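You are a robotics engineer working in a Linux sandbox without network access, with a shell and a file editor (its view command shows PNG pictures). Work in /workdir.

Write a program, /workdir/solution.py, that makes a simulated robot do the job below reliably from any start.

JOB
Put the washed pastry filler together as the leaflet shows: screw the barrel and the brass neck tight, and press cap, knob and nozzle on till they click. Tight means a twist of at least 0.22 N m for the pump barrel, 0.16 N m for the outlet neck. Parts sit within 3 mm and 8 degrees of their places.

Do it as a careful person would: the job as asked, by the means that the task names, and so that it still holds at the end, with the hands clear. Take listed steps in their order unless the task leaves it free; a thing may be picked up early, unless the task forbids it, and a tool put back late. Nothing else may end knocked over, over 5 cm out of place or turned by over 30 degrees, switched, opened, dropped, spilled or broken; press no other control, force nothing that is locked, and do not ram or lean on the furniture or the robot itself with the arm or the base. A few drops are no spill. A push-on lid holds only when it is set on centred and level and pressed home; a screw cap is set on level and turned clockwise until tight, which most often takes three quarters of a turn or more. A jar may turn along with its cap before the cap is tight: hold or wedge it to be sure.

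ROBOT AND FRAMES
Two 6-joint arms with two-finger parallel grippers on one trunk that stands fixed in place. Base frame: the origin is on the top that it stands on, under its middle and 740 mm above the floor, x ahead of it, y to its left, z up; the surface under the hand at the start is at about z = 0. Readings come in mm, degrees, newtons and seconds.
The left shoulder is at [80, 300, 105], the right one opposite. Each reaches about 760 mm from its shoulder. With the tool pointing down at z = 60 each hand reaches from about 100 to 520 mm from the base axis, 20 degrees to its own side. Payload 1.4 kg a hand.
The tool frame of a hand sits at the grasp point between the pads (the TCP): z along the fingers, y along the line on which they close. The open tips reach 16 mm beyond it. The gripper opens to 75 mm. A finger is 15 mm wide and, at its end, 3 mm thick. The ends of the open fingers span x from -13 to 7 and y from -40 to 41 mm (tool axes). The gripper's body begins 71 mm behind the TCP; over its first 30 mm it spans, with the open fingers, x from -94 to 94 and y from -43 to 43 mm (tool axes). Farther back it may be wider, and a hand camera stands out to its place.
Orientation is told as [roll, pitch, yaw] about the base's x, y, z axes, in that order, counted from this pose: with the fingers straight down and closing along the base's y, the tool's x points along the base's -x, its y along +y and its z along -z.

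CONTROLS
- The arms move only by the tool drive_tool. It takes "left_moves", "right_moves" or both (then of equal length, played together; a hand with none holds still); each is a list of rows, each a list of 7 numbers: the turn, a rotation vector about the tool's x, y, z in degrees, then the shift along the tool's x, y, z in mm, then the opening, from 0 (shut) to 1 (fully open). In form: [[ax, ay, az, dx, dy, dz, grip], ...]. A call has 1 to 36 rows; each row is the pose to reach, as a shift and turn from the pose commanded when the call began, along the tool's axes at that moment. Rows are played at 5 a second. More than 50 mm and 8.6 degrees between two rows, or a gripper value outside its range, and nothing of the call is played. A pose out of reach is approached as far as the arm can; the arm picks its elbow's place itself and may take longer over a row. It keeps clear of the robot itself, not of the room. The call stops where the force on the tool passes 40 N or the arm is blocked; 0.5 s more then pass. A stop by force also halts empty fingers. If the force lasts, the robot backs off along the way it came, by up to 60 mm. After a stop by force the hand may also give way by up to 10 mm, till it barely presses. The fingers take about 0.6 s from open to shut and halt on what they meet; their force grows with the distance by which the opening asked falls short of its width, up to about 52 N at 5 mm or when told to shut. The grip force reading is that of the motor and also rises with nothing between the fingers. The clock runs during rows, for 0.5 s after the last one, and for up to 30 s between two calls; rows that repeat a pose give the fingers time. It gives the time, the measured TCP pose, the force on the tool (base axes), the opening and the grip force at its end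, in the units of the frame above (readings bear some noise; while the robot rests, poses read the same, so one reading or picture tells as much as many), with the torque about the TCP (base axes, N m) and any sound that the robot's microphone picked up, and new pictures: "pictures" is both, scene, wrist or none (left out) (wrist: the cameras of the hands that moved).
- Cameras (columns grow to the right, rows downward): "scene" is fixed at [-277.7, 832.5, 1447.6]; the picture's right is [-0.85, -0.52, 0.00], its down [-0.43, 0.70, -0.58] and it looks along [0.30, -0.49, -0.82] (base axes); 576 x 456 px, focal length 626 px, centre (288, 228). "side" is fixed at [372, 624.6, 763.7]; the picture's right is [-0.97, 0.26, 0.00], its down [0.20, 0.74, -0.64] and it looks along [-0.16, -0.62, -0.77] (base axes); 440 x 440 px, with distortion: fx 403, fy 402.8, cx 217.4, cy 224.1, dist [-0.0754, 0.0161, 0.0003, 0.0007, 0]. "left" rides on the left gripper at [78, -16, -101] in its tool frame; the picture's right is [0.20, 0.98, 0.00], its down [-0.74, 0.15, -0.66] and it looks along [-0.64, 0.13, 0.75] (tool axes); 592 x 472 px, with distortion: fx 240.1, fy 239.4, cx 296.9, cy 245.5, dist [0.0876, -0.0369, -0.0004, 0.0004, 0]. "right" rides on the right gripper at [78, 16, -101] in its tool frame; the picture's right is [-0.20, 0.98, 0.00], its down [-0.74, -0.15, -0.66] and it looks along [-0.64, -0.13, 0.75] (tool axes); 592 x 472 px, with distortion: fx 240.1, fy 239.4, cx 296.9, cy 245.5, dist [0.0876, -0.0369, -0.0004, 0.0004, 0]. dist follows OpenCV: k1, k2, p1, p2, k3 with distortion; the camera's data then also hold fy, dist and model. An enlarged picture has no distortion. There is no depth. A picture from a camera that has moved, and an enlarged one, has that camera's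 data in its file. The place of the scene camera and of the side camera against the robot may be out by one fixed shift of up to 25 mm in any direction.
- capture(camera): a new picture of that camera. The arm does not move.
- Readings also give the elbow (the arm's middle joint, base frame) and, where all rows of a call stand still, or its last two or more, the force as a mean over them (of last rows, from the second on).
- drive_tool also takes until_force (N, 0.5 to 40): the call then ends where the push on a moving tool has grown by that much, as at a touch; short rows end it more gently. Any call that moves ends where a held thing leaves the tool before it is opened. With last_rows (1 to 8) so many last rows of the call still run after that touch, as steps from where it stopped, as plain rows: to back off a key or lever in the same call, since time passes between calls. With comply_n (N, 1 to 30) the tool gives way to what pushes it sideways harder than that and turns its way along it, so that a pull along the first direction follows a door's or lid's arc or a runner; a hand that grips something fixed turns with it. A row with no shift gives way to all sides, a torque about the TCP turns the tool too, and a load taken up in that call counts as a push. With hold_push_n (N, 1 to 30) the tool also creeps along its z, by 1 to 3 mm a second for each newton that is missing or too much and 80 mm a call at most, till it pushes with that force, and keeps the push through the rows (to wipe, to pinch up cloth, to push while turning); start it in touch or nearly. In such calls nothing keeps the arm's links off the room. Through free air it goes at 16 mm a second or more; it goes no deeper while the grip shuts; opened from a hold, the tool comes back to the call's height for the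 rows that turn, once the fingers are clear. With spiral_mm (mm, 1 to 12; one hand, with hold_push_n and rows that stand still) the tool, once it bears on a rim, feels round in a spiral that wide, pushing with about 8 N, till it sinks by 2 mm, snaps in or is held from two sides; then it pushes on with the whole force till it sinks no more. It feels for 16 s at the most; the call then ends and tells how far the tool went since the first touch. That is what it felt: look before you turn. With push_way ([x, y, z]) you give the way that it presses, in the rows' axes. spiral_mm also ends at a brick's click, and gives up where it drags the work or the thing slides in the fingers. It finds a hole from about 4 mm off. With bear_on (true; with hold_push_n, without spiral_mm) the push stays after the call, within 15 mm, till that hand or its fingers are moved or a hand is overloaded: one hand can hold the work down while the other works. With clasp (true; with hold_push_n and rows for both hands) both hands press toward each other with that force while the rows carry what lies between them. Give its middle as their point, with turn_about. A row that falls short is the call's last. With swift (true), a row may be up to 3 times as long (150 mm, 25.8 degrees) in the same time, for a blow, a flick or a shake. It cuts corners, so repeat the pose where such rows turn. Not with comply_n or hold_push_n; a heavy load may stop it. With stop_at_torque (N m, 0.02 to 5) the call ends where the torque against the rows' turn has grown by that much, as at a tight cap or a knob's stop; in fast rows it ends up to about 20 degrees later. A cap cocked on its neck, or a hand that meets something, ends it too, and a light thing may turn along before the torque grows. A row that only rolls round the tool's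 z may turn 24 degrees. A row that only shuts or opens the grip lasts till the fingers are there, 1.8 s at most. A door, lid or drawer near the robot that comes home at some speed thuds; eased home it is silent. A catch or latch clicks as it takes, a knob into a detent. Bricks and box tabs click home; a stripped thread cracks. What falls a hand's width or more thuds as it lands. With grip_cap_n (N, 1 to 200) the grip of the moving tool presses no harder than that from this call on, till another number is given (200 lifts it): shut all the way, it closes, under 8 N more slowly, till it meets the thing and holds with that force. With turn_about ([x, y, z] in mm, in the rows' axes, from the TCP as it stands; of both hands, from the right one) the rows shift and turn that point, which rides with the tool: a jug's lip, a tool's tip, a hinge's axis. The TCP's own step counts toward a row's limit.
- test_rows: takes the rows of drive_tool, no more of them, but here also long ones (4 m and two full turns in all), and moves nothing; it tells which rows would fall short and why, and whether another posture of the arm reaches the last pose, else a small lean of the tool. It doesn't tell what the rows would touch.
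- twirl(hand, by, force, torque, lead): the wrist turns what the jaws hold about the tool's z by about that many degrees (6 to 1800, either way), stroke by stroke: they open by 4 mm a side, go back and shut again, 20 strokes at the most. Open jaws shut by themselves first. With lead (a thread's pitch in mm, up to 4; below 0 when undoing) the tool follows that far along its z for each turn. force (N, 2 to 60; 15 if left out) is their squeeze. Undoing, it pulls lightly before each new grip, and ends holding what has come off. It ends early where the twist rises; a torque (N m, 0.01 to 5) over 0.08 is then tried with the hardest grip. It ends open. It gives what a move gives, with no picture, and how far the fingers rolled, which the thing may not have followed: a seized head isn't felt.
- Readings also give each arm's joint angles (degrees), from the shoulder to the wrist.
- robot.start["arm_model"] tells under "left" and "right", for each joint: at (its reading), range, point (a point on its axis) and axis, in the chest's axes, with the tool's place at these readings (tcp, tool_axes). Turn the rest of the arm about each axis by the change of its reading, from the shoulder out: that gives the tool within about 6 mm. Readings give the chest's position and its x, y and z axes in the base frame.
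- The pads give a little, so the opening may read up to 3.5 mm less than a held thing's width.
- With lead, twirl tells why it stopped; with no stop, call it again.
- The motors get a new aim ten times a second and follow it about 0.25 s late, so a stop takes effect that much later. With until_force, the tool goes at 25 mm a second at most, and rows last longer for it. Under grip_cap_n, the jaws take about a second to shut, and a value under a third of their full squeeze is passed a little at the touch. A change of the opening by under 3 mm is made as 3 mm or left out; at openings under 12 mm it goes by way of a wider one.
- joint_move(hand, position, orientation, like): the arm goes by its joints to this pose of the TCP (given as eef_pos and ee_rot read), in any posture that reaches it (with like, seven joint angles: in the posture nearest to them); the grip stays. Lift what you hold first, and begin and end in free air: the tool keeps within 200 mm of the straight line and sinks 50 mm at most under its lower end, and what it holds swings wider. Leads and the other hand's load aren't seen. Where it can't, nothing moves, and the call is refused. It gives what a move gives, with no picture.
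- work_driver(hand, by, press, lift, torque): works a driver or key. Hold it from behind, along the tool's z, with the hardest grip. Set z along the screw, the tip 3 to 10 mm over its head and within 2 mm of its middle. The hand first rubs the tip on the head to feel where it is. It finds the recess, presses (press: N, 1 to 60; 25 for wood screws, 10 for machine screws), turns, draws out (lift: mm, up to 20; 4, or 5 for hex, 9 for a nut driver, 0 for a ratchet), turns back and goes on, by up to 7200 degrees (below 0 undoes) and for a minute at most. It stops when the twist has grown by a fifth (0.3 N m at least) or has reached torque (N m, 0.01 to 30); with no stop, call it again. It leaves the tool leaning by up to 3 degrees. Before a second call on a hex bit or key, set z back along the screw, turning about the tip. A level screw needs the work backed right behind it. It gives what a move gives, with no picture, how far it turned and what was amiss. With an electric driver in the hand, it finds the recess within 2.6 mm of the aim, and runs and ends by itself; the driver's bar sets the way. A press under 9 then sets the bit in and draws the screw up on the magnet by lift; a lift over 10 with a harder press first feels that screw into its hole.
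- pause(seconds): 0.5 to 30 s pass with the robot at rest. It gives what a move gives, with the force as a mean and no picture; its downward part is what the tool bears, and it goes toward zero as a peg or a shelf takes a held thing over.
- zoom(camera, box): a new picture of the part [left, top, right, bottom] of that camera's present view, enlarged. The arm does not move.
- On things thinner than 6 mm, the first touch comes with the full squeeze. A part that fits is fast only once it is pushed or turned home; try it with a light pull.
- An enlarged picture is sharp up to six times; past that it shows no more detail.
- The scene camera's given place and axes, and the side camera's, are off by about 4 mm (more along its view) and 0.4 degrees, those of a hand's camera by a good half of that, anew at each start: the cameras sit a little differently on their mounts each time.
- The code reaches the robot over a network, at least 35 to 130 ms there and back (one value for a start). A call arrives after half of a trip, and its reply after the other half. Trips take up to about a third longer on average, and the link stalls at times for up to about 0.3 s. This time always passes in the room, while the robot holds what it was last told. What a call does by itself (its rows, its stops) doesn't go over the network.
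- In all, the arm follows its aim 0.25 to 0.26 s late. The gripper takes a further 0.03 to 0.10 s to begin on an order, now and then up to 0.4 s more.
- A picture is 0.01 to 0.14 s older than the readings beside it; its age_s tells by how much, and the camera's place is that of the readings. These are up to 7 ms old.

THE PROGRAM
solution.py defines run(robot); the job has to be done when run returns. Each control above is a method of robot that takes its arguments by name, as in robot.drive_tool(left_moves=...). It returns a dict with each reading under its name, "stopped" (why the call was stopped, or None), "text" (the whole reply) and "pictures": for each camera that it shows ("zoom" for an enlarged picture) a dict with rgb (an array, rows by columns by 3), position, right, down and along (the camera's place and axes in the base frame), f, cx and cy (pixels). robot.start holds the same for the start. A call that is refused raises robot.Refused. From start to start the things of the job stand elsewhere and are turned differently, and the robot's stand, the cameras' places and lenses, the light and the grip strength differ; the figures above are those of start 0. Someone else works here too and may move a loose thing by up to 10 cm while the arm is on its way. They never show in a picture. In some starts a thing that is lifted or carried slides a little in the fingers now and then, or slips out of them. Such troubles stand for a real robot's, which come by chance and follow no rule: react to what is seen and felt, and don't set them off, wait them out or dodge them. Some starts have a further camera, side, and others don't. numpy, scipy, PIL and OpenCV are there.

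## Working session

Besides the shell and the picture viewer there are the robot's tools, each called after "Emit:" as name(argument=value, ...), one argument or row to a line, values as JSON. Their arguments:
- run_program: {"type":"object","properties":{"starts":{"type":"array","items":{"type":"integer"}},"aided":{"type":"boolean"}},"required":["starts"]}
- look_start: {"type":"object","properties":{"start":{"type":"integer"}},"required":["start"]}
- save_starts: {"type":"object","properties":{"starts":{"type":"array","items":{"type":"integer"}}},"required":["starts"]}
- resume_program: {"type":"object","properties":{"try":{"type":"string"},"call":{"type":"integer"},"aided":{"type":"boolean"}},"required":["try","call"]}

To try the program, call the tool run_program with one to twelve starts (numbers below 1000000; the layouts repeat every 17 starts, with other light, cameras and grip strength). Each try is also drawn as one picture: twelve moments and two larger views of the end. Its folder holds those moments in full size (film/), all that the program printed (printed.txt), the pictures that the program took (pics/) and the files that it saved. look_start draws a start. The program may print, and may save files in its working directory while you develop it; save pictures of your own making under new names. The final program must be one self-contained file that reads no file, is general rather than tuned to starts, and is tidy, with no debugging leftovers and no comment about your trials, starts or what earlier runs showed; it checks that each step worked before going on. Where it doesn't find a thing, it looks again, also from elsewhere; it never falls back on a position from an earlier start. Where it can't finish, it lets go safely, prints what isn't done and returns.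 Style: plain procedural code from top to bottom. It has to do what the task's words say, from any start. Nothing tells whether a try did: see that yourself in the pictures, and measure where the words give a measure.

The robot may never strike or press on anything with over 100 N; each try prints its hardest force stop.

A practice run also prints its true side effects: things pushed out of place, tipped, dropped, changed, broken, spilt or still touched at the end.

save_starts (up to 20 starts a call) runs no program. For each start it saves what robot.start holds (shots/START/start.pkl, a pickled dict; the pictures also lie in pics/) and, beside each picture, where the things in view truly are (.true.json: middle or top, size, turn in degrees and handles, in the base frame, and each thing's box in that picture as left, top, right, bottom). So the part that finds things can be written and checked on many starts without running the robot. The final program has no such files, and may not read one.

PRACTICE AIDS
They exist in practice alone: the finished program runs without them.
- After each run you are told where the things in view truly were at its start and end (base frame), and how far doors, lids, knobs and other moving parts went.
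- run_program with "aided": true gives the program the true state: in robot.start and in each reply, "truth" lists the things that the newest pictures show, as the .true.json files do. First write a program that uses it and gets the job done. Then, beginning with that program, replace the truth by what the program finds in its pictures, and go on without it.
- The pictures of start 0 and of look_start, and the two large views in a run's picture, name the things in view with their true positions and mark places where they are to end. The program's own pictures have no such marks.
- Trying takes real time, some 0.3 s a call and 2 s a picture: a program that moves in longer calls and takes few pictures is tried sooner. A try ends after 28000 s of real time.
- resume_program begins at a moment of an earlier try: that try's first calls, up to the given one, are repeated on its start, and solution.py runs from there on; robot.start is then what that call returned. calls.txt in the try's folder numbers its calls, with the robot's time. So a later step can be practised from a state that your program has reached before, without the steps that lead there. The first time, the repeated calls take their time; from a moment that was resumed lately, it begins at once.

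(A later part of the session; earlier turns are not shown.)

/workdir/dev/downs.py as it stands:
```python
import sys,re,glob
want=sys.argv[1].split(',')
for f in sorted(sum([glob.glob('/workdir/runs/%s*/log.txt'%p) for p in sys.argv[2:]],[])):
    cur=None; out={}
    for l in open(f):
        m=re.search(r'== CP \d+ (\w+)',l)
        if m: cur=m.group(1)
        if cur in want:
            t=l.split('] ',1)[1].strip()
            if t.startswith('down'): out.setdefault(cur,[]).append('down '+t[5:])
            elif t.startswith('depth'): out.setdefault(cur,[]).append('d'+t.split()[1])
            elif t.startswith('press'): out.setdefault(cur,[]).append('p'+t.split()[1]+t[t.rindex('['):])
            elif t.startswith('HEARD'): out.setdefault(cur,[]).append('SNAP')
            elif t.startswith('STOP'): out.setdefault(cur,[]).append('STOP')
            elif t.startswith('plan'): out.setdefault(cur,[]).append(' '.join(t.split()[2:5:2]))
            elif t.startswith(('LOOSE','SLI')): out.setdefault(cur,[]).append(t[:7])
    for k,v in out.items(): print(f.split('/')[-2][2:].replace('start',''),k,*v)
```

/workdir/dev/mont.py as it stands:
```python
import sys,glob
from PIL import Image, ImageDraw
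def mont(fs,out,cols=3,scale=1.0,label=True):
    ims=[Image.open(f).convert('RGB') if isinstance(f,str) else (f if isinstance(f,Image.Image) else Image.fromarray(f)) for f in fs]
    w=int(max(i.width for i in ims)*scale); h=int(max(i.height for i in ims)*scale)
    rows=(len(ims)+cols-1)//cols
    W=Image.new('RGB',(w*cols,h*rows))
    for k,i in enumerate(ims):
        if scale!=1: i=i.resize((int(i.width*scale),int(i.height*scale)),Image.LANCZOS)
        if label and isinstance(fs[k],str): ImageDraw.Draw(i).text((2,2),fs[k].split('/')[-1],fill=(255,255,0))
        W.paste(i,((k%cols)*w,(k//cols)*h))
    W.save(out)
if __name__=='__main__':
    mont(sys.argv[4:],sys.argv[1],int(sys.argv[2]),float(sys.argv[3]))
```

View /workdir/runs/029_start55/film.png

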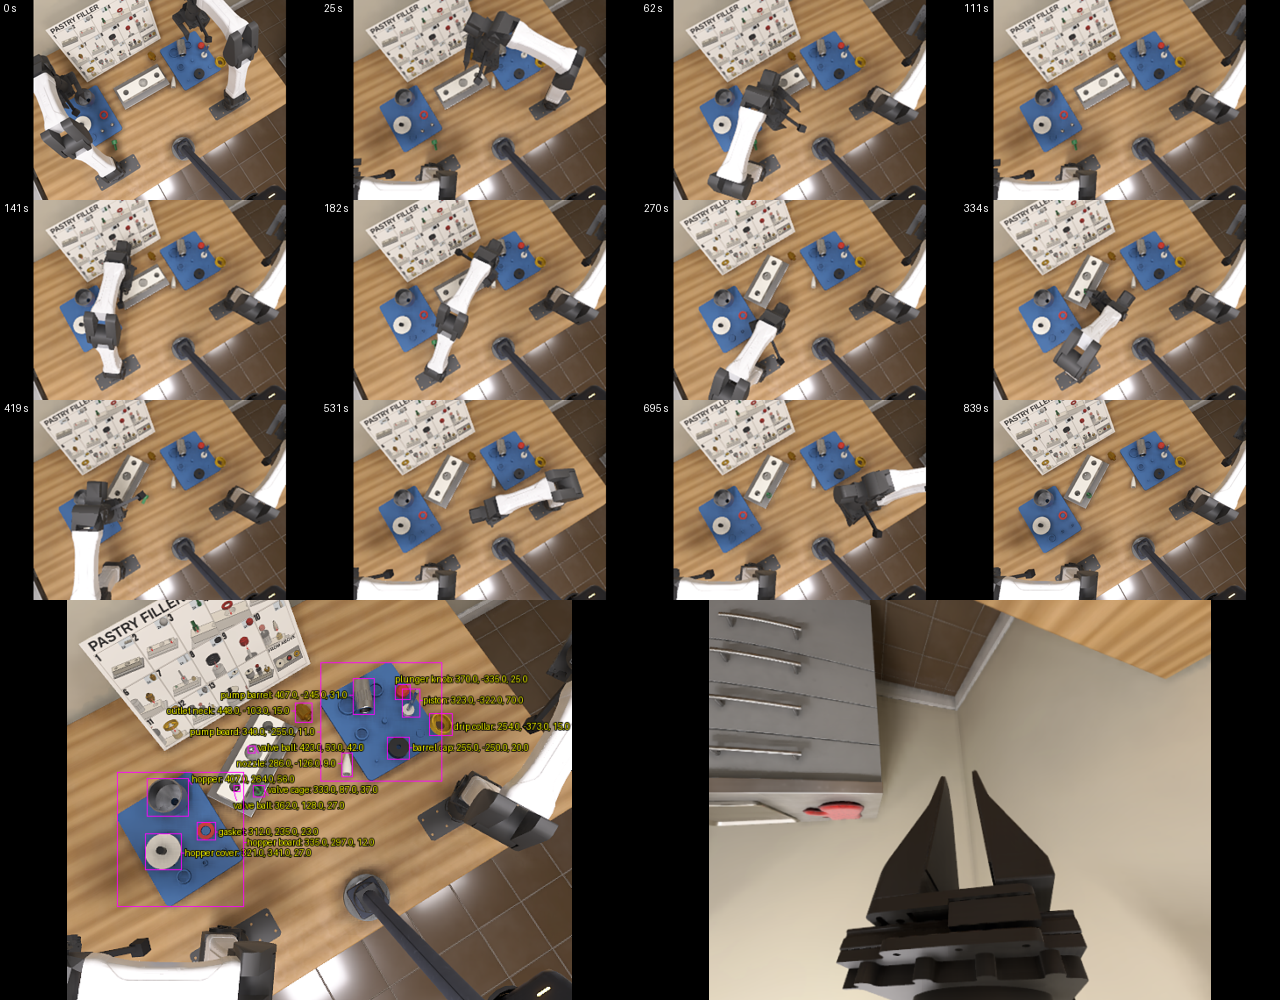

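```bash
cd /workdir && grep -v 'slid?' runs/029_start55/log.txt | cut -c1-200 | sed -n '20,100p'; sed -n '95,135p' runs/029_start55/calls.txt | cut -c1-160
```

```text
[65|239] plan ball left lean 0 G [-1.0 0.0 19.0] first 19.74 last 5.45 onward 5.45 0
[68|242]   see ball (0.68 1 0.56 [3.9 0.1 0.5 -0.0 -0.0 -0.1]) 0 [-3.8 -2.9 -0.2] tilt 1/0
[69|243]    reach [-1.3 -0.4 -1.2]
[70|244]    reach [0.0 1.4 -0.1]
[71|245]   see ball (0.65 1 0.39 [-0.47 0.36 0.41 0.03 0.07 0.04]) 0 [-4.  -3.2  0.1] tilt 1/0
[72|246]    reach [0.24 0.90 0.21]
[73|247]    reach [1.3 0.3 -0.3]
[74|247]    reach [0.2 0.7 -1.3]
[74|247]   close ball [-0.4 0.7 1.3 -0.3 0.0 -0.4]
[75|249]   gap 14.70 16
[77|252]   see ball (0.41 0.72 0.34 [-0.57 0.14 0.83 0.10 0.00 0.02]) 1 [-6.7 -3.7 -1.6] tilt 1/5
[79|256]    reach [-0.7 -0.9 1.0]
[80|257]   see ball (0.55 0.70 0.41 [-0.74 -0.05 0.63 0.02 -0.03 0.01]) 1 [-0.7 -0.7 -0.2] tilt 1/5
[80|257]   over seat [4.4 -3.1 0.8 -0.0 -0.7 -0.7]
[81|258]    reach [-1.3 0.4 -2.2]
[82|259]    reach [0.1 -0.5 1.3]
[83|260]    reach [0.26 -0.15 0.32]
[84|261]   see ball (0.65 0.71 0.25 [-0.43 0.02 0.44 0.06 -0.03 0.00]) 1 [-0.4 -1.2  0.8] tilt 0/5
[84|261]   over seat [0.37 -0.55 0.77 -0.12 0.01 -0.21]
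[85|262]    reach [-0.09 -0.49 0.68]
[85|262] == CP 85 ball held 39
[86|263]   down 51.89 [3.6 -3.4 9.3]
[90|268]   ball 1.70 1
[90|268] DONE ball
[90|268] == CP 90 ball 2 
[94|274] inspect ball 2 [242.1 268.4 20.9] 0.67 [-8.9 -1.1 -0.6] tilt 2/0
[94|275] plan ball 2 left lean 0 G [-1.0 0.0 19.0] first 19.28 last 10.10 onward 10.10 0
[97|280]   see ball 2 (0.56 1 4.37 [0.3 -4.5 0.8 -0.2 -0.0 -0.1]) 0 [-5.8 -1.3  0. ] tilt 2/0
[98|280]    reach [0.19 0.22 -0.15]
[99|282]    reach [-0.6 -0.3 1.0]
[100|283]   see ball 2 (0.60 1 2.50 [-0.5 -1.1 0.1 0.0 0.0 -0.1]) 0 [-5.2 -1.6  0.1] tilt 2/0
[101|284]    reach [-0.8 -2.4 0.3]
[102|284]    reach [-0.6 -2.0 -2.0]
[103|286]    reach [0.3 -0.8 -1.1]
[104|286]    reach [-0.39 0.01 0.45]
[104|286]   close ball 2 [0.23 -0.31 -0.46 0.08 0.05 -0.16]
[105|288]   gap 14.70 16
[107|291]   see ball 2 (0.60 0.68 0.51 [0.5 -0.2 1.3 -0.1 -0.3 0.0]) 0 [-3.7 -1.5 -0.1] tilt 2/4
[109|299]    reach [-0.49 -0.04 0.04]
[110|300]   see ball 2 (0.49 0.69 1.05 [-0.5 1.0 1.0 0.2 0.0 0.0]) 1 [-0.9  1.1  1.5] tilt 0/4
[110|300]   over seat [1.0 0.5 -0.6 -0.1 -0.4 -0.2]
[111|302]    reach [-1.1 1.0 -1.7]
[112|303]    reach [-0.1 0.9 -1.6]
[113|304]   see ball 2 (0.54 0.68 0.15 [-0.20 0.31 0.41 -0.11 -0.09 0.00]) 1 [-1.1  0.6  2.1] tilt 0/4
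[113|304]   over seat [0.1 -0.4 -1.0 -0.1 0.0 -0.4]
[114|305]    reach [-0.0 0.1 -1.1]
[114|305] == CP 114 ball 2 held 339
[115|306]   down 49.93 [1.0 -3.5 1.9]
[120|323]   ball 0.99 1
[120|323] DONE ball 2
[120|323] == CP 120 cage 
[125|336] inspect cage [158.4 251.4 8.6] 0.73 [ 45.3 -82.6  -1.3] tilt 100/98
[125|359] plan cage left lean 122 G [9.9 0.0 4.0] first 26.39 last inf onward 51.85 48
[128|372]   see cage (0.74 0.96 2.88 [2.4 0.0 -0.8 0.6 0.6 1.5]) 0 [ 45.9 -82.3  -0.6] tilt 101/98
[129|373]    reach [0.3 1.8 -0.2]
[130|374]    reach [-0.0 1.0 0.3]
[131|375]   see cage (0.63 0.92 2.57 [0.7 0.1 -0.5 -0.4 -1.0 0.3]) 0 [ 45.5 -83.1  -1.8] tilt 100/95
[132|376]    reach [-0.5 1.3 -0.4]
[133|377]    reach [0.2 0.3 -1.1]
[134|378]    reach [-0.7 0.4 3.1]
[135|379] == CP 135 cage 
[139|388] inspect cage [154.8 254.5 9.2] 0.69 [ 46.8 -83.2  -1.7] tilt 100/98
[139|413] plan cage left lean 90 G [15.5 0.0 33.0] first 40.41 last inf onward 56.46 48
[142|425]   see cage (0.53 0.95 1.30 [0.6 0.9 0.3 -1.3 -1.5 -0.3]) 1 [ 47.9 -83.8   1.1] tilt 98/98
[143|426]    reach [4.4 -1.4 -0.7]
[144|427]    reach [1.8 -0.5 0.1]
[145|428]    reach [-0.9 1.9 -0.5]
[146|429]    reach [-0.38 0.89 -0.81]
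[147|430]   see cage (0.41 0.85 0.95 [-0.14 0.54 0.04 0.05 -0.05 0.52]) 1 [ 48.1 -83.9   1.2] tilt 98/98
[148|431]    reach [-0.7 1.1 -0.1]
[149|432]    reach [-1.2 1.5 1.2]
[150|432]    reach [-0.9 1.2 0.9]
[151|433]    reach [-0.9 1.3 1.0]
[152|433]    reach [-0.61 0.94 0.79]
[152|433]   close cage [0.7 1.1 -0.4 -0.2 0.2 0.4]
[153|435]   gap 3.10 4
[155|438]   see cage (0.10 0.28 0.46 [0.66 0.81 -0.25 0.83 -0.61 -0.44]) 1 [ 42.8 -86.   -1.9] tilt 99/97
[155|438]   see cage (0.28 0.22 1.04 [5.1 1.3 -1.7 3.0 -8.1 0.5]) 1 [ 42.8 -86.   -1.9] tilt 99/97
[155|438]   set down [186.1 3.9 16.1] 12 74.55
[157|446]   see cage (0.30 0.22 0.55 [5.6 0.5 -1.4 -0.0 -5.5 -0.6]) 0 [71.3 44.6  2. ] tilt 93/90
[157|446]   see cage (0.68 0.11 1.73 [-2.0 0.9 -6.5 1.1 6.3 -0.1]) 0 [71.3 44.6  2. ] tilt 93/90
95 159.3 s drive_tool
96 162.6 s drive_tool
97 162.6 s zoom
98 163.8 s drive_tool
99 165.6 s drive_tool
100 165.6 s zoom
101 167.2 s drive_tool
102 168.2 s drive_tool
103 169.2 s drive_tool
104 170.2 s drive_tool
105 172.5 s drive_tool
106 174.3 s drive_tool
107 174.4 s zoom
108 182.2 s drive_tool
109 183.2 s drive_tool
110 183.2 s zoom
111 184.8 s drive_tool
112 185.8 s drive_tool
113 185.8 s zoom
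114 187.0 s drive_tool
115 188.0 s drive_tool
116 194.0 s drive_tool
117 195.4 s drive_tool
118 202.0 s drive_tool
119 206.1 s drive_tool
120 206.1 s zoom
121 210.3 s drive_tool
122 212.9 s drive_tool
123 213.0 s zoom
124 214.8 s drive_tool
125 214.9 s zoom
126 233.6 s drive_tool
127 236.4 s drive_tool
128 236.4 s zoom
129 237.6 s drive_tool
130 239.4 s drive_tool
131 239.5 s zoom
132 241.1 s drive_tool
133 242.1 s drive_tool
134 243.0 s drive_tool
135 244.9 s drive_tool
```

```bash
cd /workdir && cat dev/qq.sh; dev/qq.sh 029_start55 l 112 122; dev/qq.sh 029_start55 r 115 121; ls runs/029_start55/pics | sed -n '30,50p'; ls runs/029_start55/film; ls runs/029_start55/ov | head -30
```

```text
#!/bin/bash
# qq.sh RUN l|r FROM TO
awk -v a=$3 -v b=$4 -v h=$2 '$1>=a && $1<=b {o=(h=="l")?2:12; printf "%d: %s %s %s %s %s %s F %s %s %s\n",$1,$(o+1),$(o+2),$(o+4),$(o+5),$(o+6)-90,$(o+7),$(o+8),$(o+9),$(o+10)}' /workdir/runs/$1/q.txt
112: 60.3 41.8 59.6 74.4 2 -103.2 F -4.1 7.4 -1.4
114: 60.2 41.8 60.1 73.9 2 -103.2 F 0.7 -2.9 1.4
115: 60.2 41.8 60.4 73.6 2.1 -103.2 F 1.0 -3.5 1.9
116: 60.2 41.7 60.5 73.6 2.1 -103.1 F 1.2 -3.5 2.1
117: 60.0 43.2 55.1 78.8 1.2 -103.0 F -5.1 11.6 -23.9
118: -60.3 -25.2 95.7 70.0 -0.7 -0.5 F 0.3 1.5 3.8
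119: -60.3 -25.2 95.7 69.9 -0.7 -0.3 F 0.9 0.6 2.2
121: -60.3 -25.2 95.7 69.9 -0.7 -0.3 F 1.3 0.7 1.4
122: -17.6 -5.8 126.1 76.3 -4.6 44.4 F 0.4 1.2 1.1
115: -59.9 -24.9 95.2 69.6 0.3 0.2 F -1.1 -0.8 0.5
116: -59.9 -24.9 95.2 69.6 0.4 0.2 F 0.6 0.4 0.4
117: -59.9 -24.9 95.2 69.6 0.4 0.2 F 0.9 -0.7 0.7
118: -59.9 -24.9 95.2 69.6 0.4 0.2 F 0.5 -0.3 0.2
119: 19.4 30.7 76.4 76.5 -11 57.5 F -5.9 -2.3 -1.9
121: -59.4 -24.3 94.7 70.0 0.4 0.7 F 1.1 0.0 3.7
023_right.png
024_zoom.json
024_zoom.png
028_zoom.json
028_zoom.png
030_zoom.json
030_zoom.png
034_zoom.json
034_zoom.png
037_zoom.json
037_zoom.png
039_zoom.json
039_zoom.png
041_zoom.json
041_zoom.png
044_zoom.json
044_zoom.png
046_zoom.json
046_zoom.png
049_zoom.json
049_zoom.png
00_0s.png
01_25s.png
02_62s.png
03_111s.png
04_141s.png
05_182s.png
06_270s.png
07_334s.png
08_419s.png
09_531s.png
10_695s.png
11_839s.png
065_ball_i0.jpg
065_ball_i1.jpg
068_ball.jpg
071_ball.jpg
077_ball.jpg
080_ball.jpg
084_ball.jpg
094_ball_2_i0.jpg
094_ball_2_i1.jpg
097_ball_2.jpg
100_ball_2.jpg
107_ball_2.jpg
110_ball_2.jpg
113_ball_2.jpg
125_cage_i0.jpg
125_cage_i1.jpg
128_cage.jpg
131_cage.jpg
139_cage_i0.jpg
139_cage_i1.jpg
142_cage.jpg
147_cage.jpg
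155_cage.jpg
157_cage.jpg
168_cage_i0.jpg
168_cage_i1.jpg
171_cage.jpg
176_cage.jpg
184_cage.jpg
187_cage.jpg
```

```bash
cd /workdir && grep -h '  ball ' runs/02[3469]_*/log.txt | awk '{printf "%s/%s ", $3,$4}'; echo; python3 dev/downs.py ball 029 | cut -c1-200 | head -40; grep -h -B3 'down ' runs/02[69]_*/log.txt | grep -c .; cat /tmp/t2.py
```

```text
1.92/1 2.00/2 1.63/1 2.21/2 1.82/1 1.84/2 1.85/1 1.77/2 1.69/2 1.58/2 2.03/2 1.85/2 2.16/1 1.83/2 2.11/1 2.01/1 2.06/1 1.93/2 2.06/1 1.71/1 1.35/1 1.51/1 1.98/2 2.09/1 2.03/2 1.87/1 1.78/2 1.66/1 1.65/2 1.77/1 1.83/2 1.61/1 1.26/1 1.48/2 2.17/2 2.16/1 1.89/2 2.23/1 1.66/2 1.61/1 1.81/2 1.89/1 2.00/1 2.10/1 1.53/2 1.93/1 1.77/1 1.64/1 1.81/2 1.85/2 1.92/2 1.70/1 0.99/1 1.96/1 1.79/2 1.77/1 1.63/3 2.17/2 1.42/2 1.86/1 1.71/2 1.07/1 1.92/1 2.07/1 1.72/1 1.56/1 1.67/1 
9_51 ball left 0 down 50.94 [3.5 -2.7 3.9] 2 lean down 50.72 [-5.4 5.3 1.6]
9_52 ball left 0 down 48.26 [1.3 0.5 1.6] 2 lean down 49.27 [2.8 -1.7 -0.1]
9_53 ball left 0 down 50.31 [3.1 -3.2 4.7] 2 lean down 49.93 [3.7 2.5 2.4]
9_54 ball left 0 down 51.04 [4.4 -1.8 6.3] 2 lean down 51.27 [-1.6 1.5 1.0]
9_55 ball left 0 down 51.89 [3.6 -3.4 9.3] 2 lean down 49.93 [1.0 -3.5 1.9]
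9_56 ball left 0 down 50.75 [1.5 0.1 2.9] 2 lean down 50.81 [4.1 -3.2 7.9]
9_58 ball left 0 down 50.30 [-2.0 0.4 -2.4] 2 lean down 51.14 [-1.8 2.1 -2.0]
9_59 ball left 0 down 51.60 [-2.9 0.9 -2.2] 2 lean down 51.31 [0.3 0.5 4.6]
9_60 ball left 0 down 50.41 [3.4 -3.5 3.4] 2 lean down 50.66 [-0.4 1.3 -2.3]
9_62 ball left 0 left 10 down 51.08 [-1.5 2.2 0.4] 2 lean down 50.07 [2.2 -0.7 1.4]
9_64 ball right 0 down 51.31 [4.7 4.8 4.3] 2 lean down 50.29 [-2.2 -0.7 -0.4]
9_65 ball right 0 down 51.83 [1.2 3.4 10.4] 2 lean down 51.72 [0.7 1.2 8.7]
1822
import sys; sys.path.insert(0,'/workdir/dev')
from surv import *
run,name=sys.argv[1:3]
for n in map(int,sys.argv[3:]):
    x,P,things,arms,an,shot,TR=pickle.load(open(f'/workdir/runs/{run}/st/%03d.pkl'%n,'rb'))
    w,pic=state(run,n); t=w.things[name]; B=truth_poses([TRUE['base']])['base'][0]
    pre=carry(inverse(w.base.T),middle_of(w,t))
    res=[]
    for m in [m for m in w.things.values() if m.T is not None and (m.name in FIXTURES[:3] or m.fitted)]:
        f=follow(w,pic,m)
        if f: res.append('%s %.2f/%.2f/%.0f'%(m.name[:4],f.match,f.share,f.surprise))
    follow(w,pic,t)
    print(n,'true',carry(inverse(B),TRUE[t.kind]['centre']),TRUE[t.kind]['tilt'],'pre',pre,'post',carry(inverse(w.base.T),middle_of(w,t)),*res)
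print(TRUE['base'])
```

```bash
cd /workdir && for r in runs/029_*; do echo "== $r: $(grep -c 'LOOSE' $r/log.txt) loose, $(grep -c SLIPPED $r/log.txt) slipped, $(grep -c 'SLID' $r/log.txt) slid, $(grep -c 'search' $r/log.txt) search, $(grep -c 'no route' $r/log.txt) noroute, plans: $(grep ' plan ' $r/log.txt | awk '{print $3}' | uniq -c | awk '$1>1{printf "%s x%s ",$2,$1}')"; grep 'STOP' $r/log.txt | grep -v 'twist\|torque' | cut -c1-130; done
```

```text
== runs/029_start51: 0 loose, 0 slipped, 0 slid, 0 search, 0 noroute, plans: ball x2 barrel x2 neck x3 knob x2 nozzle x2 
== runs/029_start52: 0 loose, 2 slipped, 0 slid, 1 search, 0 noroute, plans: ball x2 barrel x2 neck x5 collar x3 
[290|613] STOP drive_tool stopped in row 2 (left hand): the force on the tool passed its limit at 40 N (the readings are from afte
[362|807] STOP drive_tool stopped in row 2 (left hand): the force on the tool changed by as much as was asked; the commanded pose 
[378|837] STOP drive_tool stopped in row 5 (left hand): the held thing left the tool; the commanded pose is now the measured one
[396|874] STOP drive_tool stopped in row 8 (right hand): the held thing left the tool; the commanded pose is now the measured one
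== runs/029_start53: 0 loose, 0 slipped, 0 slid, 0 search, 0 noroute, plans: ball x2 cage x2 barrel x2 neck x2 piston x3 nozzle x2 
== runs/029_start54: 0 loose, 0 slipped, 0 slid, 0 search, 0 noroute, plans: ball x2 barrel x2 
[234|558] STOP drive_tool stopped in row 4 (right hand): the force on the tool changed by as much as was asked; the commanded pose
[367|869] STOP drive_tool stopped in row 2 (right hand): the force on the tool passed its limit at 40 N (the readings are from aft
== runs/029_start55: 1 loose, 0 slipped, 0 slid, 5 search, 1 noroute, plans: ball x2 cage x6 
[274|669] STOP drive_tool stopped in row 2 (left hand): the force on the tool changed by as much as was asked; the commanded pose 
== runs/029_start56: 0 loose, 2 slipped, 0 slid, 1 search, 0 noroute, plans: ball x2 neck x3 
[308|695] STOP drive_tool stopped in row 25 (left hand): the held thing left the tool; the commanded pose is now the measured one
[330|733] STOP drive_tool stopped in row 6 (left hand): the held thing left the tool; the commanded pose is now the measured one
== runs/029_start58: 0 loose, 0 slipped, 1 slid, 2 search, 0 noroute, plans: ball x2 barrel x2 piston x2 
== runs/029_start59: 0 loose, 0 slipped, 1 slid, 0 search, 0 noroute, plans: ball x2 knob x2 nozzle x2 
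[513|1166] STOP drive_tool stopped in row 5 (right hand): the force on the tool changed by as much as was asked; the commanded pos
== runs/029_start60: 0 loose, 0 slipped, 0 slid, 0 search, 1 noroute, plans: ball x2 piston x3 nozzle x2 
[579|1246] STOP drive_tool stopped in row 4 (right hand): the force on the tool changed by as much as was asked; the commanded pos
== runs/029_start62: 2 loose, 0 slipped, 1 slid, 2 search, 0 noroute, plans: ball x3 cage x3 barrel x2 neck x2 nozzle x3 
[181|449] STOP drive_tool stopped in row 4 (left hand): the force on the tool changed by as much as was asked; the commanded pose 
[511|1116] STOP drive_tool stopped in row 4 (right hand): the force on the tool changed by as much as was asked; the commanded pos
[845|2020] STOP drive_tool stopped in row 5 (left hand): the force on the tool changed by as much as was asked; the commanded pose
== runs/029_start64: 0 loose, 0 slipped, 0 slid, 0 search, 0 noroute, plans: ball x2 neck x2 nozzle x4 
[321|761] STOP drive_tool stopped in row 4 (right hand): the force on the tool changed by as much as was asked; the commanded pose
[644|1483] STOP drive_tool stopped in row 5 (right hand): the force on the tool changed by as much as was asked; the commanded pos
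[724|1732] STOP drive_tool stopped in row 5 (right hand): the force on the tool changed by as much as was asked; the commanded pos
== runs/029_start65: 0 loose, 0 slipped, 0 slid, 0 search, 0 noroute, plans: ball x2 barrel x3 neck x2 nozzle x5 
[688|1690] STOP drive_tool stopped in row 5 (right hand): the force on the tool changed by as much as was asked; the commanded pos
[848|2305] STOP drive_tool stopped in row 4 (right hand): the force on the tool changed by as much as was asked; the commanded pos
```

```bash
cd /workdir && cat dev/lg.sh; dev/lg.sh 029_start62 60 260 | cut -c1-170
```

```text
#!/bin/bash
# lg.sh RUN FROM TO [all]
awk -F'[][|]' -v a=$2 -v b=$3 '$2>=a && $2<=b' /workdir/runs/$1/log.txt | if [ -z "$4" ]; then grep -v "  reach\|slid?"; else cat; fi | sed 's/|[0-9]*\]/]/; s/  */ /g' | cut -c1-150
[62] inspect ball [269.7 256.8 27.2] 0.37 [-7.8 13. -5.4] tilt 1/0
[62] plan ball left lean 0 G [-1.0 0.0 19.0] first 20.52 last 6.48 onward 6.48 0
[65] see ball (0.16 1 1.26 [-4.1 -3.6 0.1 -0.0 0.0 -0.1]) 0 [-7.8 13. -5.4] tilt 1/0
[65] see ball (0.07 1 0.71 [-5.8 3.2 -1.5 0.2 0.5 0.3]) 0 [-7.8 13. -5.4] tilt 1/0
[66] == CP 66 ball 
[70] inspect ball [282.4 263.1 21.8] 0.45 [-4.1 8.6 -4.1] tilt 1/0
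[70] plan ball left lean 10 G [0.9 0.0 19.0] first 20.55 last 8.57 onward 8.57 0
[73] see ball (0.63 1 1.16 [-6.7 1.1 0.1 0.1 0.1 0.2]) 0 [-5.1 2.4 -4.1] tilt 1/0
[76] see ball (0.48 1 0.49 [0.53 -0.59 -0.10 -0.09 -0.04 -0.03]) 0 [-4.8 2.5 -4.2] tilt 0/0
[80] close ball [0.44 -0.64 -0.11 0.34 0.51 0.17]
[81] gap 15.20 16
[83] see ball (0.55 0.74 1.36 [0.7 -2.1 1.0 -0.6 -0.1 -0.0]) 1 [-4.2 9.4 -2.5] tilt 3/33
[86] see ball (0.36 0.74 0.27 [-0.39 0.24 0.18 0.13 0.18 -0.01]) 1 [-6.1 -1.5 -7.9] tilt 1/30
[86] over seat [-4.9 -3.9 -3.8 -0.6 1.1 0.0]
[89] see ball (0.40 0.75 0.06 [-0.20 0.15 0.20 0.03 0.05 -0.01]) 1 [-6.7 -1.6 -8.1] tilt 0/32
[89] over seat [1.4 0.2 0.0 0.4 -0.3 -0.5]
[93] == CP 93 ball held 9
[94] down 51.08 [-1.5 2.2 0.4]
[98] ball 1.07 1
[98] DONE ball
[98] == CP 98 ball 2 
[102] inspect ball 2 [450.9 257.2 19.6] 0 None
[118] search ball 2 0 170 8 [345 93 27] yaw -155 tilt 150
[122] inspect ball 2 [271.2 210.3 21.7] 0.41 [-2.1 1. -3.5] tilt 1/0
[122] plan ball 2 left lean 10 G [0.9 0.0 19.0] first 20.65 last 14.23 onward 14.23 0
[125] see ball 2 (0.60 1 0.08 [-0.51 -0.17 0.15 0.02 0.03 -0.02]) 1 [-1.8 0.9 -3.4] tilt 1/0
[128] see ball 2 (0.52 1 0.83 [0.25 -0.73 0.38 -0.04 0.01 -0.03]) 0 [-1.7 0.8 -3.2] tilt 1/0
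[130] close ball 2 [0.65 -0.26 0.68 -0.02 0.28 -0.09]
[131] gap 15.00 16
[133] see ball 2 (0.61 0.76 0.05 [-0.18 0.27 0.07 0.31 0.14 -0.01]) 1 [-1.9 4.7 -4.2] tilt 2/23
[137] see ball 2 (0.49 0.76 0.36 [-0.17 0.59 0.91 0.16 0.08 -0.00]) 1 [-5.1 -0.3 -8.1] tilt 1/22
[137] over seat [-0.1 2.4 -2.1 0.3 -0.5 0.3]
[142] see ball 2 (0.55 0.78 0.20 [-0.16 0.36 0.75 0.03 0.03 -0.01]) 1 [-4.3 -0.7 -6.9] tilt 0/22
[142] over seat [0.9 1.6 2.1 0.2 -0.1 -0.1]
[146] == CP 146 ball 2 held 231
[147] down 50.07 [2.2 -0.7 1.4]
[152] ball 1.92 1
[152] DONE ball 2
[152] == CP 152 cage 
[157] inspect cage [303.9 447.9 9.7] 0.71 [-13.3 6. 7.3] tilt 103/103
[157] plan cage left lean -90 G [-11.0 0.0 8.0] first 17.61 last inf onward 51.09 48
[160] see cage (0.69 1 4.27 [-1.0 3.3 -0.9 0.6 -0.6 5.2]) 0 [-13.3 5.6 8.7] tilt 104/103
[164] see cage (0.67 1 0.57 [0.18 -0.36 0.22 -0.10 0.32 -0.38]) 0 [-13.4 5.5 8.6] tilt 104/103
[170] close cage [0.0 0.4 1.0 0.0 0.3 -0.3]
[171] gap 21.60 24.00
[173] see cage (0.49 0.63 11.54 [-1.3 -1.2 2.6 1.1 -1.7 -0.7]) 0 [-12.5 3.9 9.8] tilt 104/104
[173] set down [130.0 122.8 14.1] 0 50.96
[176] see cage (0.49 0.65 4.88 [-0.5 -0.5 -0.4 1.5 1.4 0.2]) 0 [-4.6 -6.2 3.4] tilt 100/97
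[181] STOP drive_tool stopped in row 4 (left hand): the force on the tool changed by as much as was asked; the commanded pose now li
[183] == CP 183 cage 
[187] inspect cage [130.0 100.0 10.9] 0.67 [-6.3 -8.6 -0.4] tilt 103/103
[187] plan cage right lean 58 G [12.6 0.0 41.1] first 20.94 last 19.58 onward 19.58 0
[191] see cage (0.08 1 0.94 [-1.2 0.5 -1.6 0.6 0.5 0.9]) 1 [-6.3 -8.6 -0.1] tilt 103/103
[191] see cage (0.66 1 4.15 [8.7 5.2 -4.4 -1.0 -1.0 0.7]) 1 [-6.5 -7.7 -0.1] tilt 101/103
[196] see cage (0.65 1 1.16 [-0.18 -0.45 -0.84 -0.36 -0.02 -0.15]) 0 [-6.7 -7.8 -0.2] tilt 101/103
[198] close cage [0.29 -0.62 -0.46 0.02 0.22 -0.22]
[199] gap 13.00 13
[201] see cage (0.38 0.48 0.86 [-0.1 0.0 -1.9 2.1 -0.4 -0.1]) 1 [-7.9 -0.5 3.4] tilt 104/104
[205] see cage (0.35 0.47 0.09 [0.09 -0.04 -0.10 0.16 0.00 0.10]) 1 [-0.9 0.6 -0.5] tilt 1/1
[205] over seat [-2.6 -3.4 1.6 -0.2 0.8 -0.2]
[208] see cage (0.32 0.50 0.53 [0.19 -0.05 0.34 -0.51 -0.14 -0.05]) 2 [-0. 0.3 -0.4] tilt 1/1
[208] over seat [0.39 -0.55 0.71 -0.58 -0.72 -0.10]
[212] == CP 212 cage held 165
[214] see cage (0.30 0.49 0.08 [0.00 0.05 0.26 -0.12 0.00 0.06]) 2 [-0.4 -0.3 0.5] tilt 0/0
[214] depth 3.41 [0.5 -0.3 2.1] [-0.02 -0.08 0.04 -0.04 -0.08 -0.16]
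[215] down 32.85 [-0.5 -0.7 2.2]
[220] see cage (0.07 0.41 1.48 [-0.1 0.1 -2.8 -0.2 0.1 0.1]) 1 [ 0. 0. -0.1] tilt 0/0
[222] see cage (0.07 0.49 3.38 [0.6 0.2 -3.2 -0.2 0.3 -0.2]) 1 [ 0. 0. -0.1] tilt 0/0
[224] see cage (0.48 0.33 4.03 [1.1 -0.1 0.6 -0.2 0.0 2.6]) 1 [ 0. 0. -0.1] tilt 0/0
[224] LOOSE
[228] inspect cage [362.9 88.0 44.0] 0.44 [-0.7 -0.4 1.1] tilt 0/0
[228] == CP 228 cage 
[228] stroke left 0.00 150 [0.9 -0.5 51.5]
[231] see cage (0.25 0.62 1.98 [-0.2 -0.2 1.7 0.7 -0.2 -0.5]) 1 [ 0. 0. -0.2] tilt 0/0
[234] see cage (0.25 0.59 2.25 [-0.2 -0.3 1.7 0.6 -0.3 3.0]) 1 [ 0. 0. -0.2] tilt 0/0
[238] == CP 238 cage fast
[240] press 10 [3.1 -0.2 18.4] [-2.0 1.2 -2.6]
[241] press 18 [2.4 0.4 25.4] [-4.0 2.4 -5.5]
[242] press 25 [4.5 -0.3 32.0] [-5.1 2.9 -8.4]
[247] see cage (0.27 0.46 5.30 [-0.6 -1.0 -1.0 -0.1 -0.5 -3.5]) 1 [-1. 0. -0.2] tilt 0/0
[249] see cage (0.21 0.62 2.65 [0.0 0.4 0.8 -0.9 0.2 1.0]) 1 [-1. 0. -0.2] tilt 0/0
[251] see cage (0.27 0.38 2.31 [-0.5 -0.1 1.6 0.5 -0.2 -2.8]) 1 [-1. 0. -0.2] tilt 0/0
[251] LOOSE
[255] inspect cage [363.0 88.2 44.0] 0.36 [-0.3 -1.6 0.2] tilt 8/0
[255] == CP 255 cage 
[259] inspect cage [361.5 87.4 48.4] 0.43 [-1.9 -0.5 2.1] tilt 1/0
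[259] plan cage left lean -10 G [-2.2 0.0 44.7] first 12.23 last 4.07 onward 4.07 0
```

```bash
cd /workdir && dev/lg.sh 029_start52 270 440 | cut -c1-170
```

```text
[270] see barrel (0.57 0.80 0.48 [-0.1 0.1 0.2 -0.1 1.5 -0.1]) 1 [ 2. -0.7 2.1] tilt 90/88
[275] see barrel (0.57 0.81 2.29 [0.2 0.1 -0.3 0.3 -1.2 0.1]) 1 [-0.2 -0.1 0.5] tilt 1/2
[275] over seat [1.5 -3.2 0.1 -0.8 -1.2 -0.0]
[283] see barrel (0.57 0.81 0.41 [0.01 0.03 -0.07 0.16 -0.37 0.05]) 1 [-0.8 -1.1 1.1] tilt 0/1
[283] over seat [0.29 -0.22 -0.31 0.02 -0.41 -0.06]
[287] == CP 287 barrel held 72
[289] see barrel (0.45 0.49 7.73 [-3.5 0.4 0.6 0.2 3.6 -0.1]) 1 [-0.3 0. 0.4] tilt 3/5
[289] depth 2.97 [-1.7 1.3 1.5] [0.12 0.07 -0.06 0.00 0.13 -0.09]
[290] STOP drive_tool stopped in row 2 (left hand): the force on the tool passed its limit at 40 N (the readings are from after the 
[290] down 45.10 [-4.3 1.9 -0.7]
[294] see barrel (0.53 1 0.04 [-0.05 0.03 0.01 0.01 0.07 0.00]) 2 [-0.2 0.1 1. ] tilt 1/0
[294] true 45.61 [345 203 82] yaw 57 tilt 0 (45.00 120.00)
[294] == CP 294 barrel 
[294] stroke left 0.00 150 [0.9 -0.5 53.0]
[297] see barrel (0.65 1 1.12 [0.34 0.02 0.01 0.06 -0.34 0.00]) 3 [0. 0.4 0.9] tilt 0/0
[301] see barrel (0.62 1 0.33 [-0.02 -0.13 0.14 -0.05 -0.04 -0.01]) 2 [0.1 0.3 1. ] tilt 0/0
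[303] == CP 303 barrel fast
[305] turn False False 39.60 [4.8 -1.6 1.7] [0.20 0.26 0.04] [-0.17 0.03 0.03 -0.04 0.47 0.22]
[309] turn False False 39.60 [4.4 -3.2 2.5] [0.23 0.13 0.08] [-0.10 -0.01 0.04 -0.15 0.50 0.70]
[313] turn False False 39.60 [3.8 -1.4 0.6] [0.10 -0.11 0.08] [-0.19 -0.13 0.18 -0.27 0.55 0.59]
[317] turn False False 39.60 [5.0 -0.1 1.2] [-0.18 0.15 0.08] [-0.06 0.20 -0.19 0.04 0.64 0.65]
[321] turn False False 39.60 [5.3 -2.1 3.0] [0.02 0.44 0.07] [-0.15 0.08 0.01 -0.15 0.29 0.16]
[325] turn False False 39.60 [2.3 0.0 0.0] [-0.11 -0.36 0.08] [-0.1 -0.2 0.1 0.0 0.5 1.1]
[329] turn False False 39.60 [3.8 -1.7 0.0] [0.02 -0.26 0.11] [-0.2 -0.1 0.0 0.0 0.4 1.0]
[333] STOP drive_tool stopped in row 8 (left hand): the torque grew by the amount asked; the commanded pose is now the measured one
[333] turn True False 39.60 [4.3 -1.0 3.0] [0.05 0.11 -0.31] [-0.11 -0.14 0.17 -0.15 0.42 0.47]
[338] turn False True 39.00 [-7.7 0.8 0.5] [-0.2 -0.5 1.0] [-0.1 0.3 -0.5 -1.2 0.2 6.6]
[343] see barrel (0.60 1 0.81 [0.26 -0.08 0.10 0.00 0.01 -0.00]) 3 [ 1.4 -0. 2.5] tilt 1/0
[343] true 41.04 [345 203 76] yaw 45 tilt 0 (39.00 114.00)
[343] DONE barrel
[343] == CP 343 neck 
[347] inspect neck [327.9 45.2 25.0] 0.58 [0.4 0.2 0.3] tilt 91/90
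[347] plan neck left lean 58 G [8.8 0.0 29.7] first 32.35 last 12.31 onward 12.31 0
[350] see neck (0.55 0.91 0.26 [0.6 0.3 0.4 -0.2 -1.2 0.0]) 0 [ 0.3 -0.1 0.4] tilt 90/90
[357] see neck (0.56 0.72 2.10 [-0.05 -0.56 0.71 0.49 0.07 0.01]) 1 [0. 0.7 0.1] tilt 90/90
[362] STOP drive_tool stopped in row 2 (left hand): the force on the tool changed by as much as was asked; the commanded pose now li
[363] == CP 363 neck 
[367] inspect neck [327.7 44.4 26.7] 0.66 [ 0.4 0. -1.9] tilt 89/90
[367] plan neck left lean 90 G [7.0 0.0 24.0] first 10.01 last inf onward 51.43 48
[370] see neck (0.51 1 1.28 [1.7 -0.7 -0.2 -0.0 0.1 0.0]) 0 [0.5 0.5 0.5] tilt 90/90
[373] see neck (0.52 1 0.52 [0.04 0.14 0.66 -0.05 -0.11 0.04]) 0 [0.3 0.4 0.5] tilt 89/90
[376] close neck [-0.19 -0.81 -0.53 0.11 -0.16 -0.31]
[377] gap 29.20 32.00
[378] STOP drive_tool stopped in row 5 (left hand): the held thing left the tool; the commanded pose is now the measured one
[378] SLIPPED
[378] == CP 378 neck 
[382] inspect neck [342.0 40.9 22.5] 0.66 [ 0.1 -0.3 -1.6] tilt 89/90
[382] plan neck right lean -114 G [-9.6 0.0 17.6] first 11.83 last inf onward 57.31 48
[386] see neck (0.35 1 1.18 [-0.1 0.4 -1.4 0.2 0.7 -0.0]) 1 [ 1.4 -0.7 1.2] tilt 90/90
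[390] see neck (0.33 1 0.34 [-0.05 -0.13 -0.04 -0.21 0.34 -0.00]) 1 [ 1.5 -0.9 1. ] tilt 90/90
[392] close neck [-0.65 0.74 -0.15 -0.06 -0.27 -0.32]
[393] gap 29.30 32.00
[395] see neck (0.42 0.89 10.15 [-1.2 3.4 0.7 0.5 1.0 0.8]) 1 [ 2. -0. 1.9] tilt 92/91
[395] set down [130.0 -82.5 16.0] 0 58.46
[396] STOP drive_tool stopped in row 8 (right hand): the held thing left the tool; the commanded pose is now the measured one
[396] SLIPPED
[396] == CP 396 neck 
[401] inspect neck [240.2 12.2 34.5] 0.61 [ 0.3 0.1 -0.7] tilt 89/90
[401] plan neck left lean 37 G [3.4 0.0 29.2] first 9.75 last 9.09 onward 9.09 0
[404] see neck (0.53 0.99 0.46 [0.89 -0.52 0.73 0.17 0.31 -0.01]) 0 [-0. 0.3 1.1] tilt 90/90
[407] see neck (0.62 0.99 0.25 [0.15 -0.13 -0.21 -0.09 -0.07 -0.00]) 0 [0.1 0.4 1.1] tilt 89/90
[414] == CP 414 neck 
[418] inspect neck [260.3 27.3 27.8] 0.62 [ 1.8 -0.3 -0.8] tilt 89/90
[418] plan neck left lean 37 G [3.4 0.0 29.2] first 30.28 last 9.08 onward 9.08 0
[421] see neck (0.53 0.99 2.47 [0.9 -2.2 2.0 -1.2 0.0 -0.0]) 0 [0.5 0.2 1.3] tilt 90/90
[424] see neck (0.62 1 0.34 [0.14 -0.11 -0.22 0.07 -0.26 -0.01]) 0 [0.6 0.3 1.3] tilt 90/90
[426] close neck [-0.68 -0.57 0.20 -0.25 0.16 -0.03]
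[427] gap 29.30 32.00
[429] see neck (0.76 0.86 0.12 [-0.56 0.08 0.53 0.26 0.46 0.00]) 0 [1.1 0.3 2.3] tilt 90/89
[433] see neck (0.76 0.86 0.02 [0.03 0.06 0.00 0.11 -0.04 -0.00]) 1 [-0.4 0.3 2.1] tilt 0/1
[433] over seat [1.4 -0.6 1.5 -0.0 -0.4 -0.0]
[437] see neck (0.78 0.86 0.01 [0.01 -0.00 -0.06 0.02 -0.01 0.00]) 1 [0.1 0.1 2. ] tilt 1/1
[437] over seat [1.6 -0.0 0.4 -0.0 -0.6 -0.1]
[439] == CP 439 neck held 129
```

```bash
cd /workdir && grep -H "slipped out" runs/02[3-9]_*/printed.txt | sed 's/runs.//; s/.printed.txt:The//; s/slipped.*//' | tr '\n' ';'; echo; dev/lg.sh 029_start56 290 345 | cut -c1-150; cd runs/029_start62/ov; python3 /workdir/dev/mont.py /tmp/m.png 3 0.75 062_ball_i0.jpg 073_ball.jpg 089_ball.jpg 220_cage.jpg 222_cage.jpg 224_cage.jpg
```

```text
024_start17 neck ;024_start19 cage ;024_start22 piston ;024_start26 barrel ;024_start31 knob ;026_start46 neck ;026_start46 piston ;029_start52 neck ;029_start52 neck ;029_start56 neck ;029_start56 neck ;
[292] see neck (0.48 1 1.49 [1.8 -0.5 -0.8 0.5 0.1 0.1]) 0 [ 1.1 0.2 -0.8] tilt 91/90
[298] see neck (0.51 1 0.55 [-0.24 0.45 0.74 -0.02 -0.09 -0.01]) 0 [ 0.9 0.3 -0.7] tilt 91/90
[304] close neck [-0.06 0.19 -0.27 -0.16 -0.17 -0.09]
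[305] gap 29.30 32.00
[307] see neck (0.48 0.87 0.26 [-0.13 0.17 -0.80 -0.16 -0.09 0.13]) 0 [1.8 0.5 0.1] tilt 91/90
[307] set down [190.0 242.5 16.0] 0 43.09
[308] STOP drive_tool stopped in row 25 (left hand): the held thing left the tool; the commanded pose is now the measured one
[308] SLIPPED
[308] == CP 308 neck 
[312] inspect neck [213.9 189.6 22.5] 0 None
[316] search neck 0 170 2 [260 115 15] yaw -148 tilt 90
[320] inspect neck [263.7 114.2 14.5] 0.63 [ 0.5 -0.9 -0.1] tilt 89/90
[320] plan neck left lean 44 G [4.1 0.0 28.7] first 14.89 last 10.28 onward 10.28 0
[323] see neck (0.45 1 0.74 [0.56 -0.35 0.89 -0.39 0.25 -0.00]) 2 [-0.4 -1.2 0.6] tilt 90/90
[326] see neck (0.54 1 0.52 [0.10 0.18 0.09 -0.14 -0.01 0.01]) 2 [-0.5 -1.4 0.6] tilt 90/90
[328] close neck [0.39 -0.84 0.71 0.33 0.17 -0.29]
[329] gap 29.30 32.00
[330] STOP drive_tool stopped in row 6 (left hand): the held thing left the tool; the commanded pose is now the measured one
[330] SLIPPED
[330] == CP 330 neck 
[334] inspect neck [265.0 113.3 22.5] 0.64 [ 0.4 -0.5 -0.3] tilt 89/90
[334] plan neck left lean 58 G [8.8 0.0 29.7] first 16.40 last 14.17 onward 14.17 0
[337] see neck (0.50 1 0.69 [0.94 -0.33 0.51 -0.47 -0.16 -0.00]) 2 [-0.1 -0.7 0.5] tilt 89/90
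[340] see neck (0.52 1 0.79 [-0.37 0.17 0.22 0.10 0.40 0.01]) 2 [-0.2 -0.8 0.5] tilt 89/90
```

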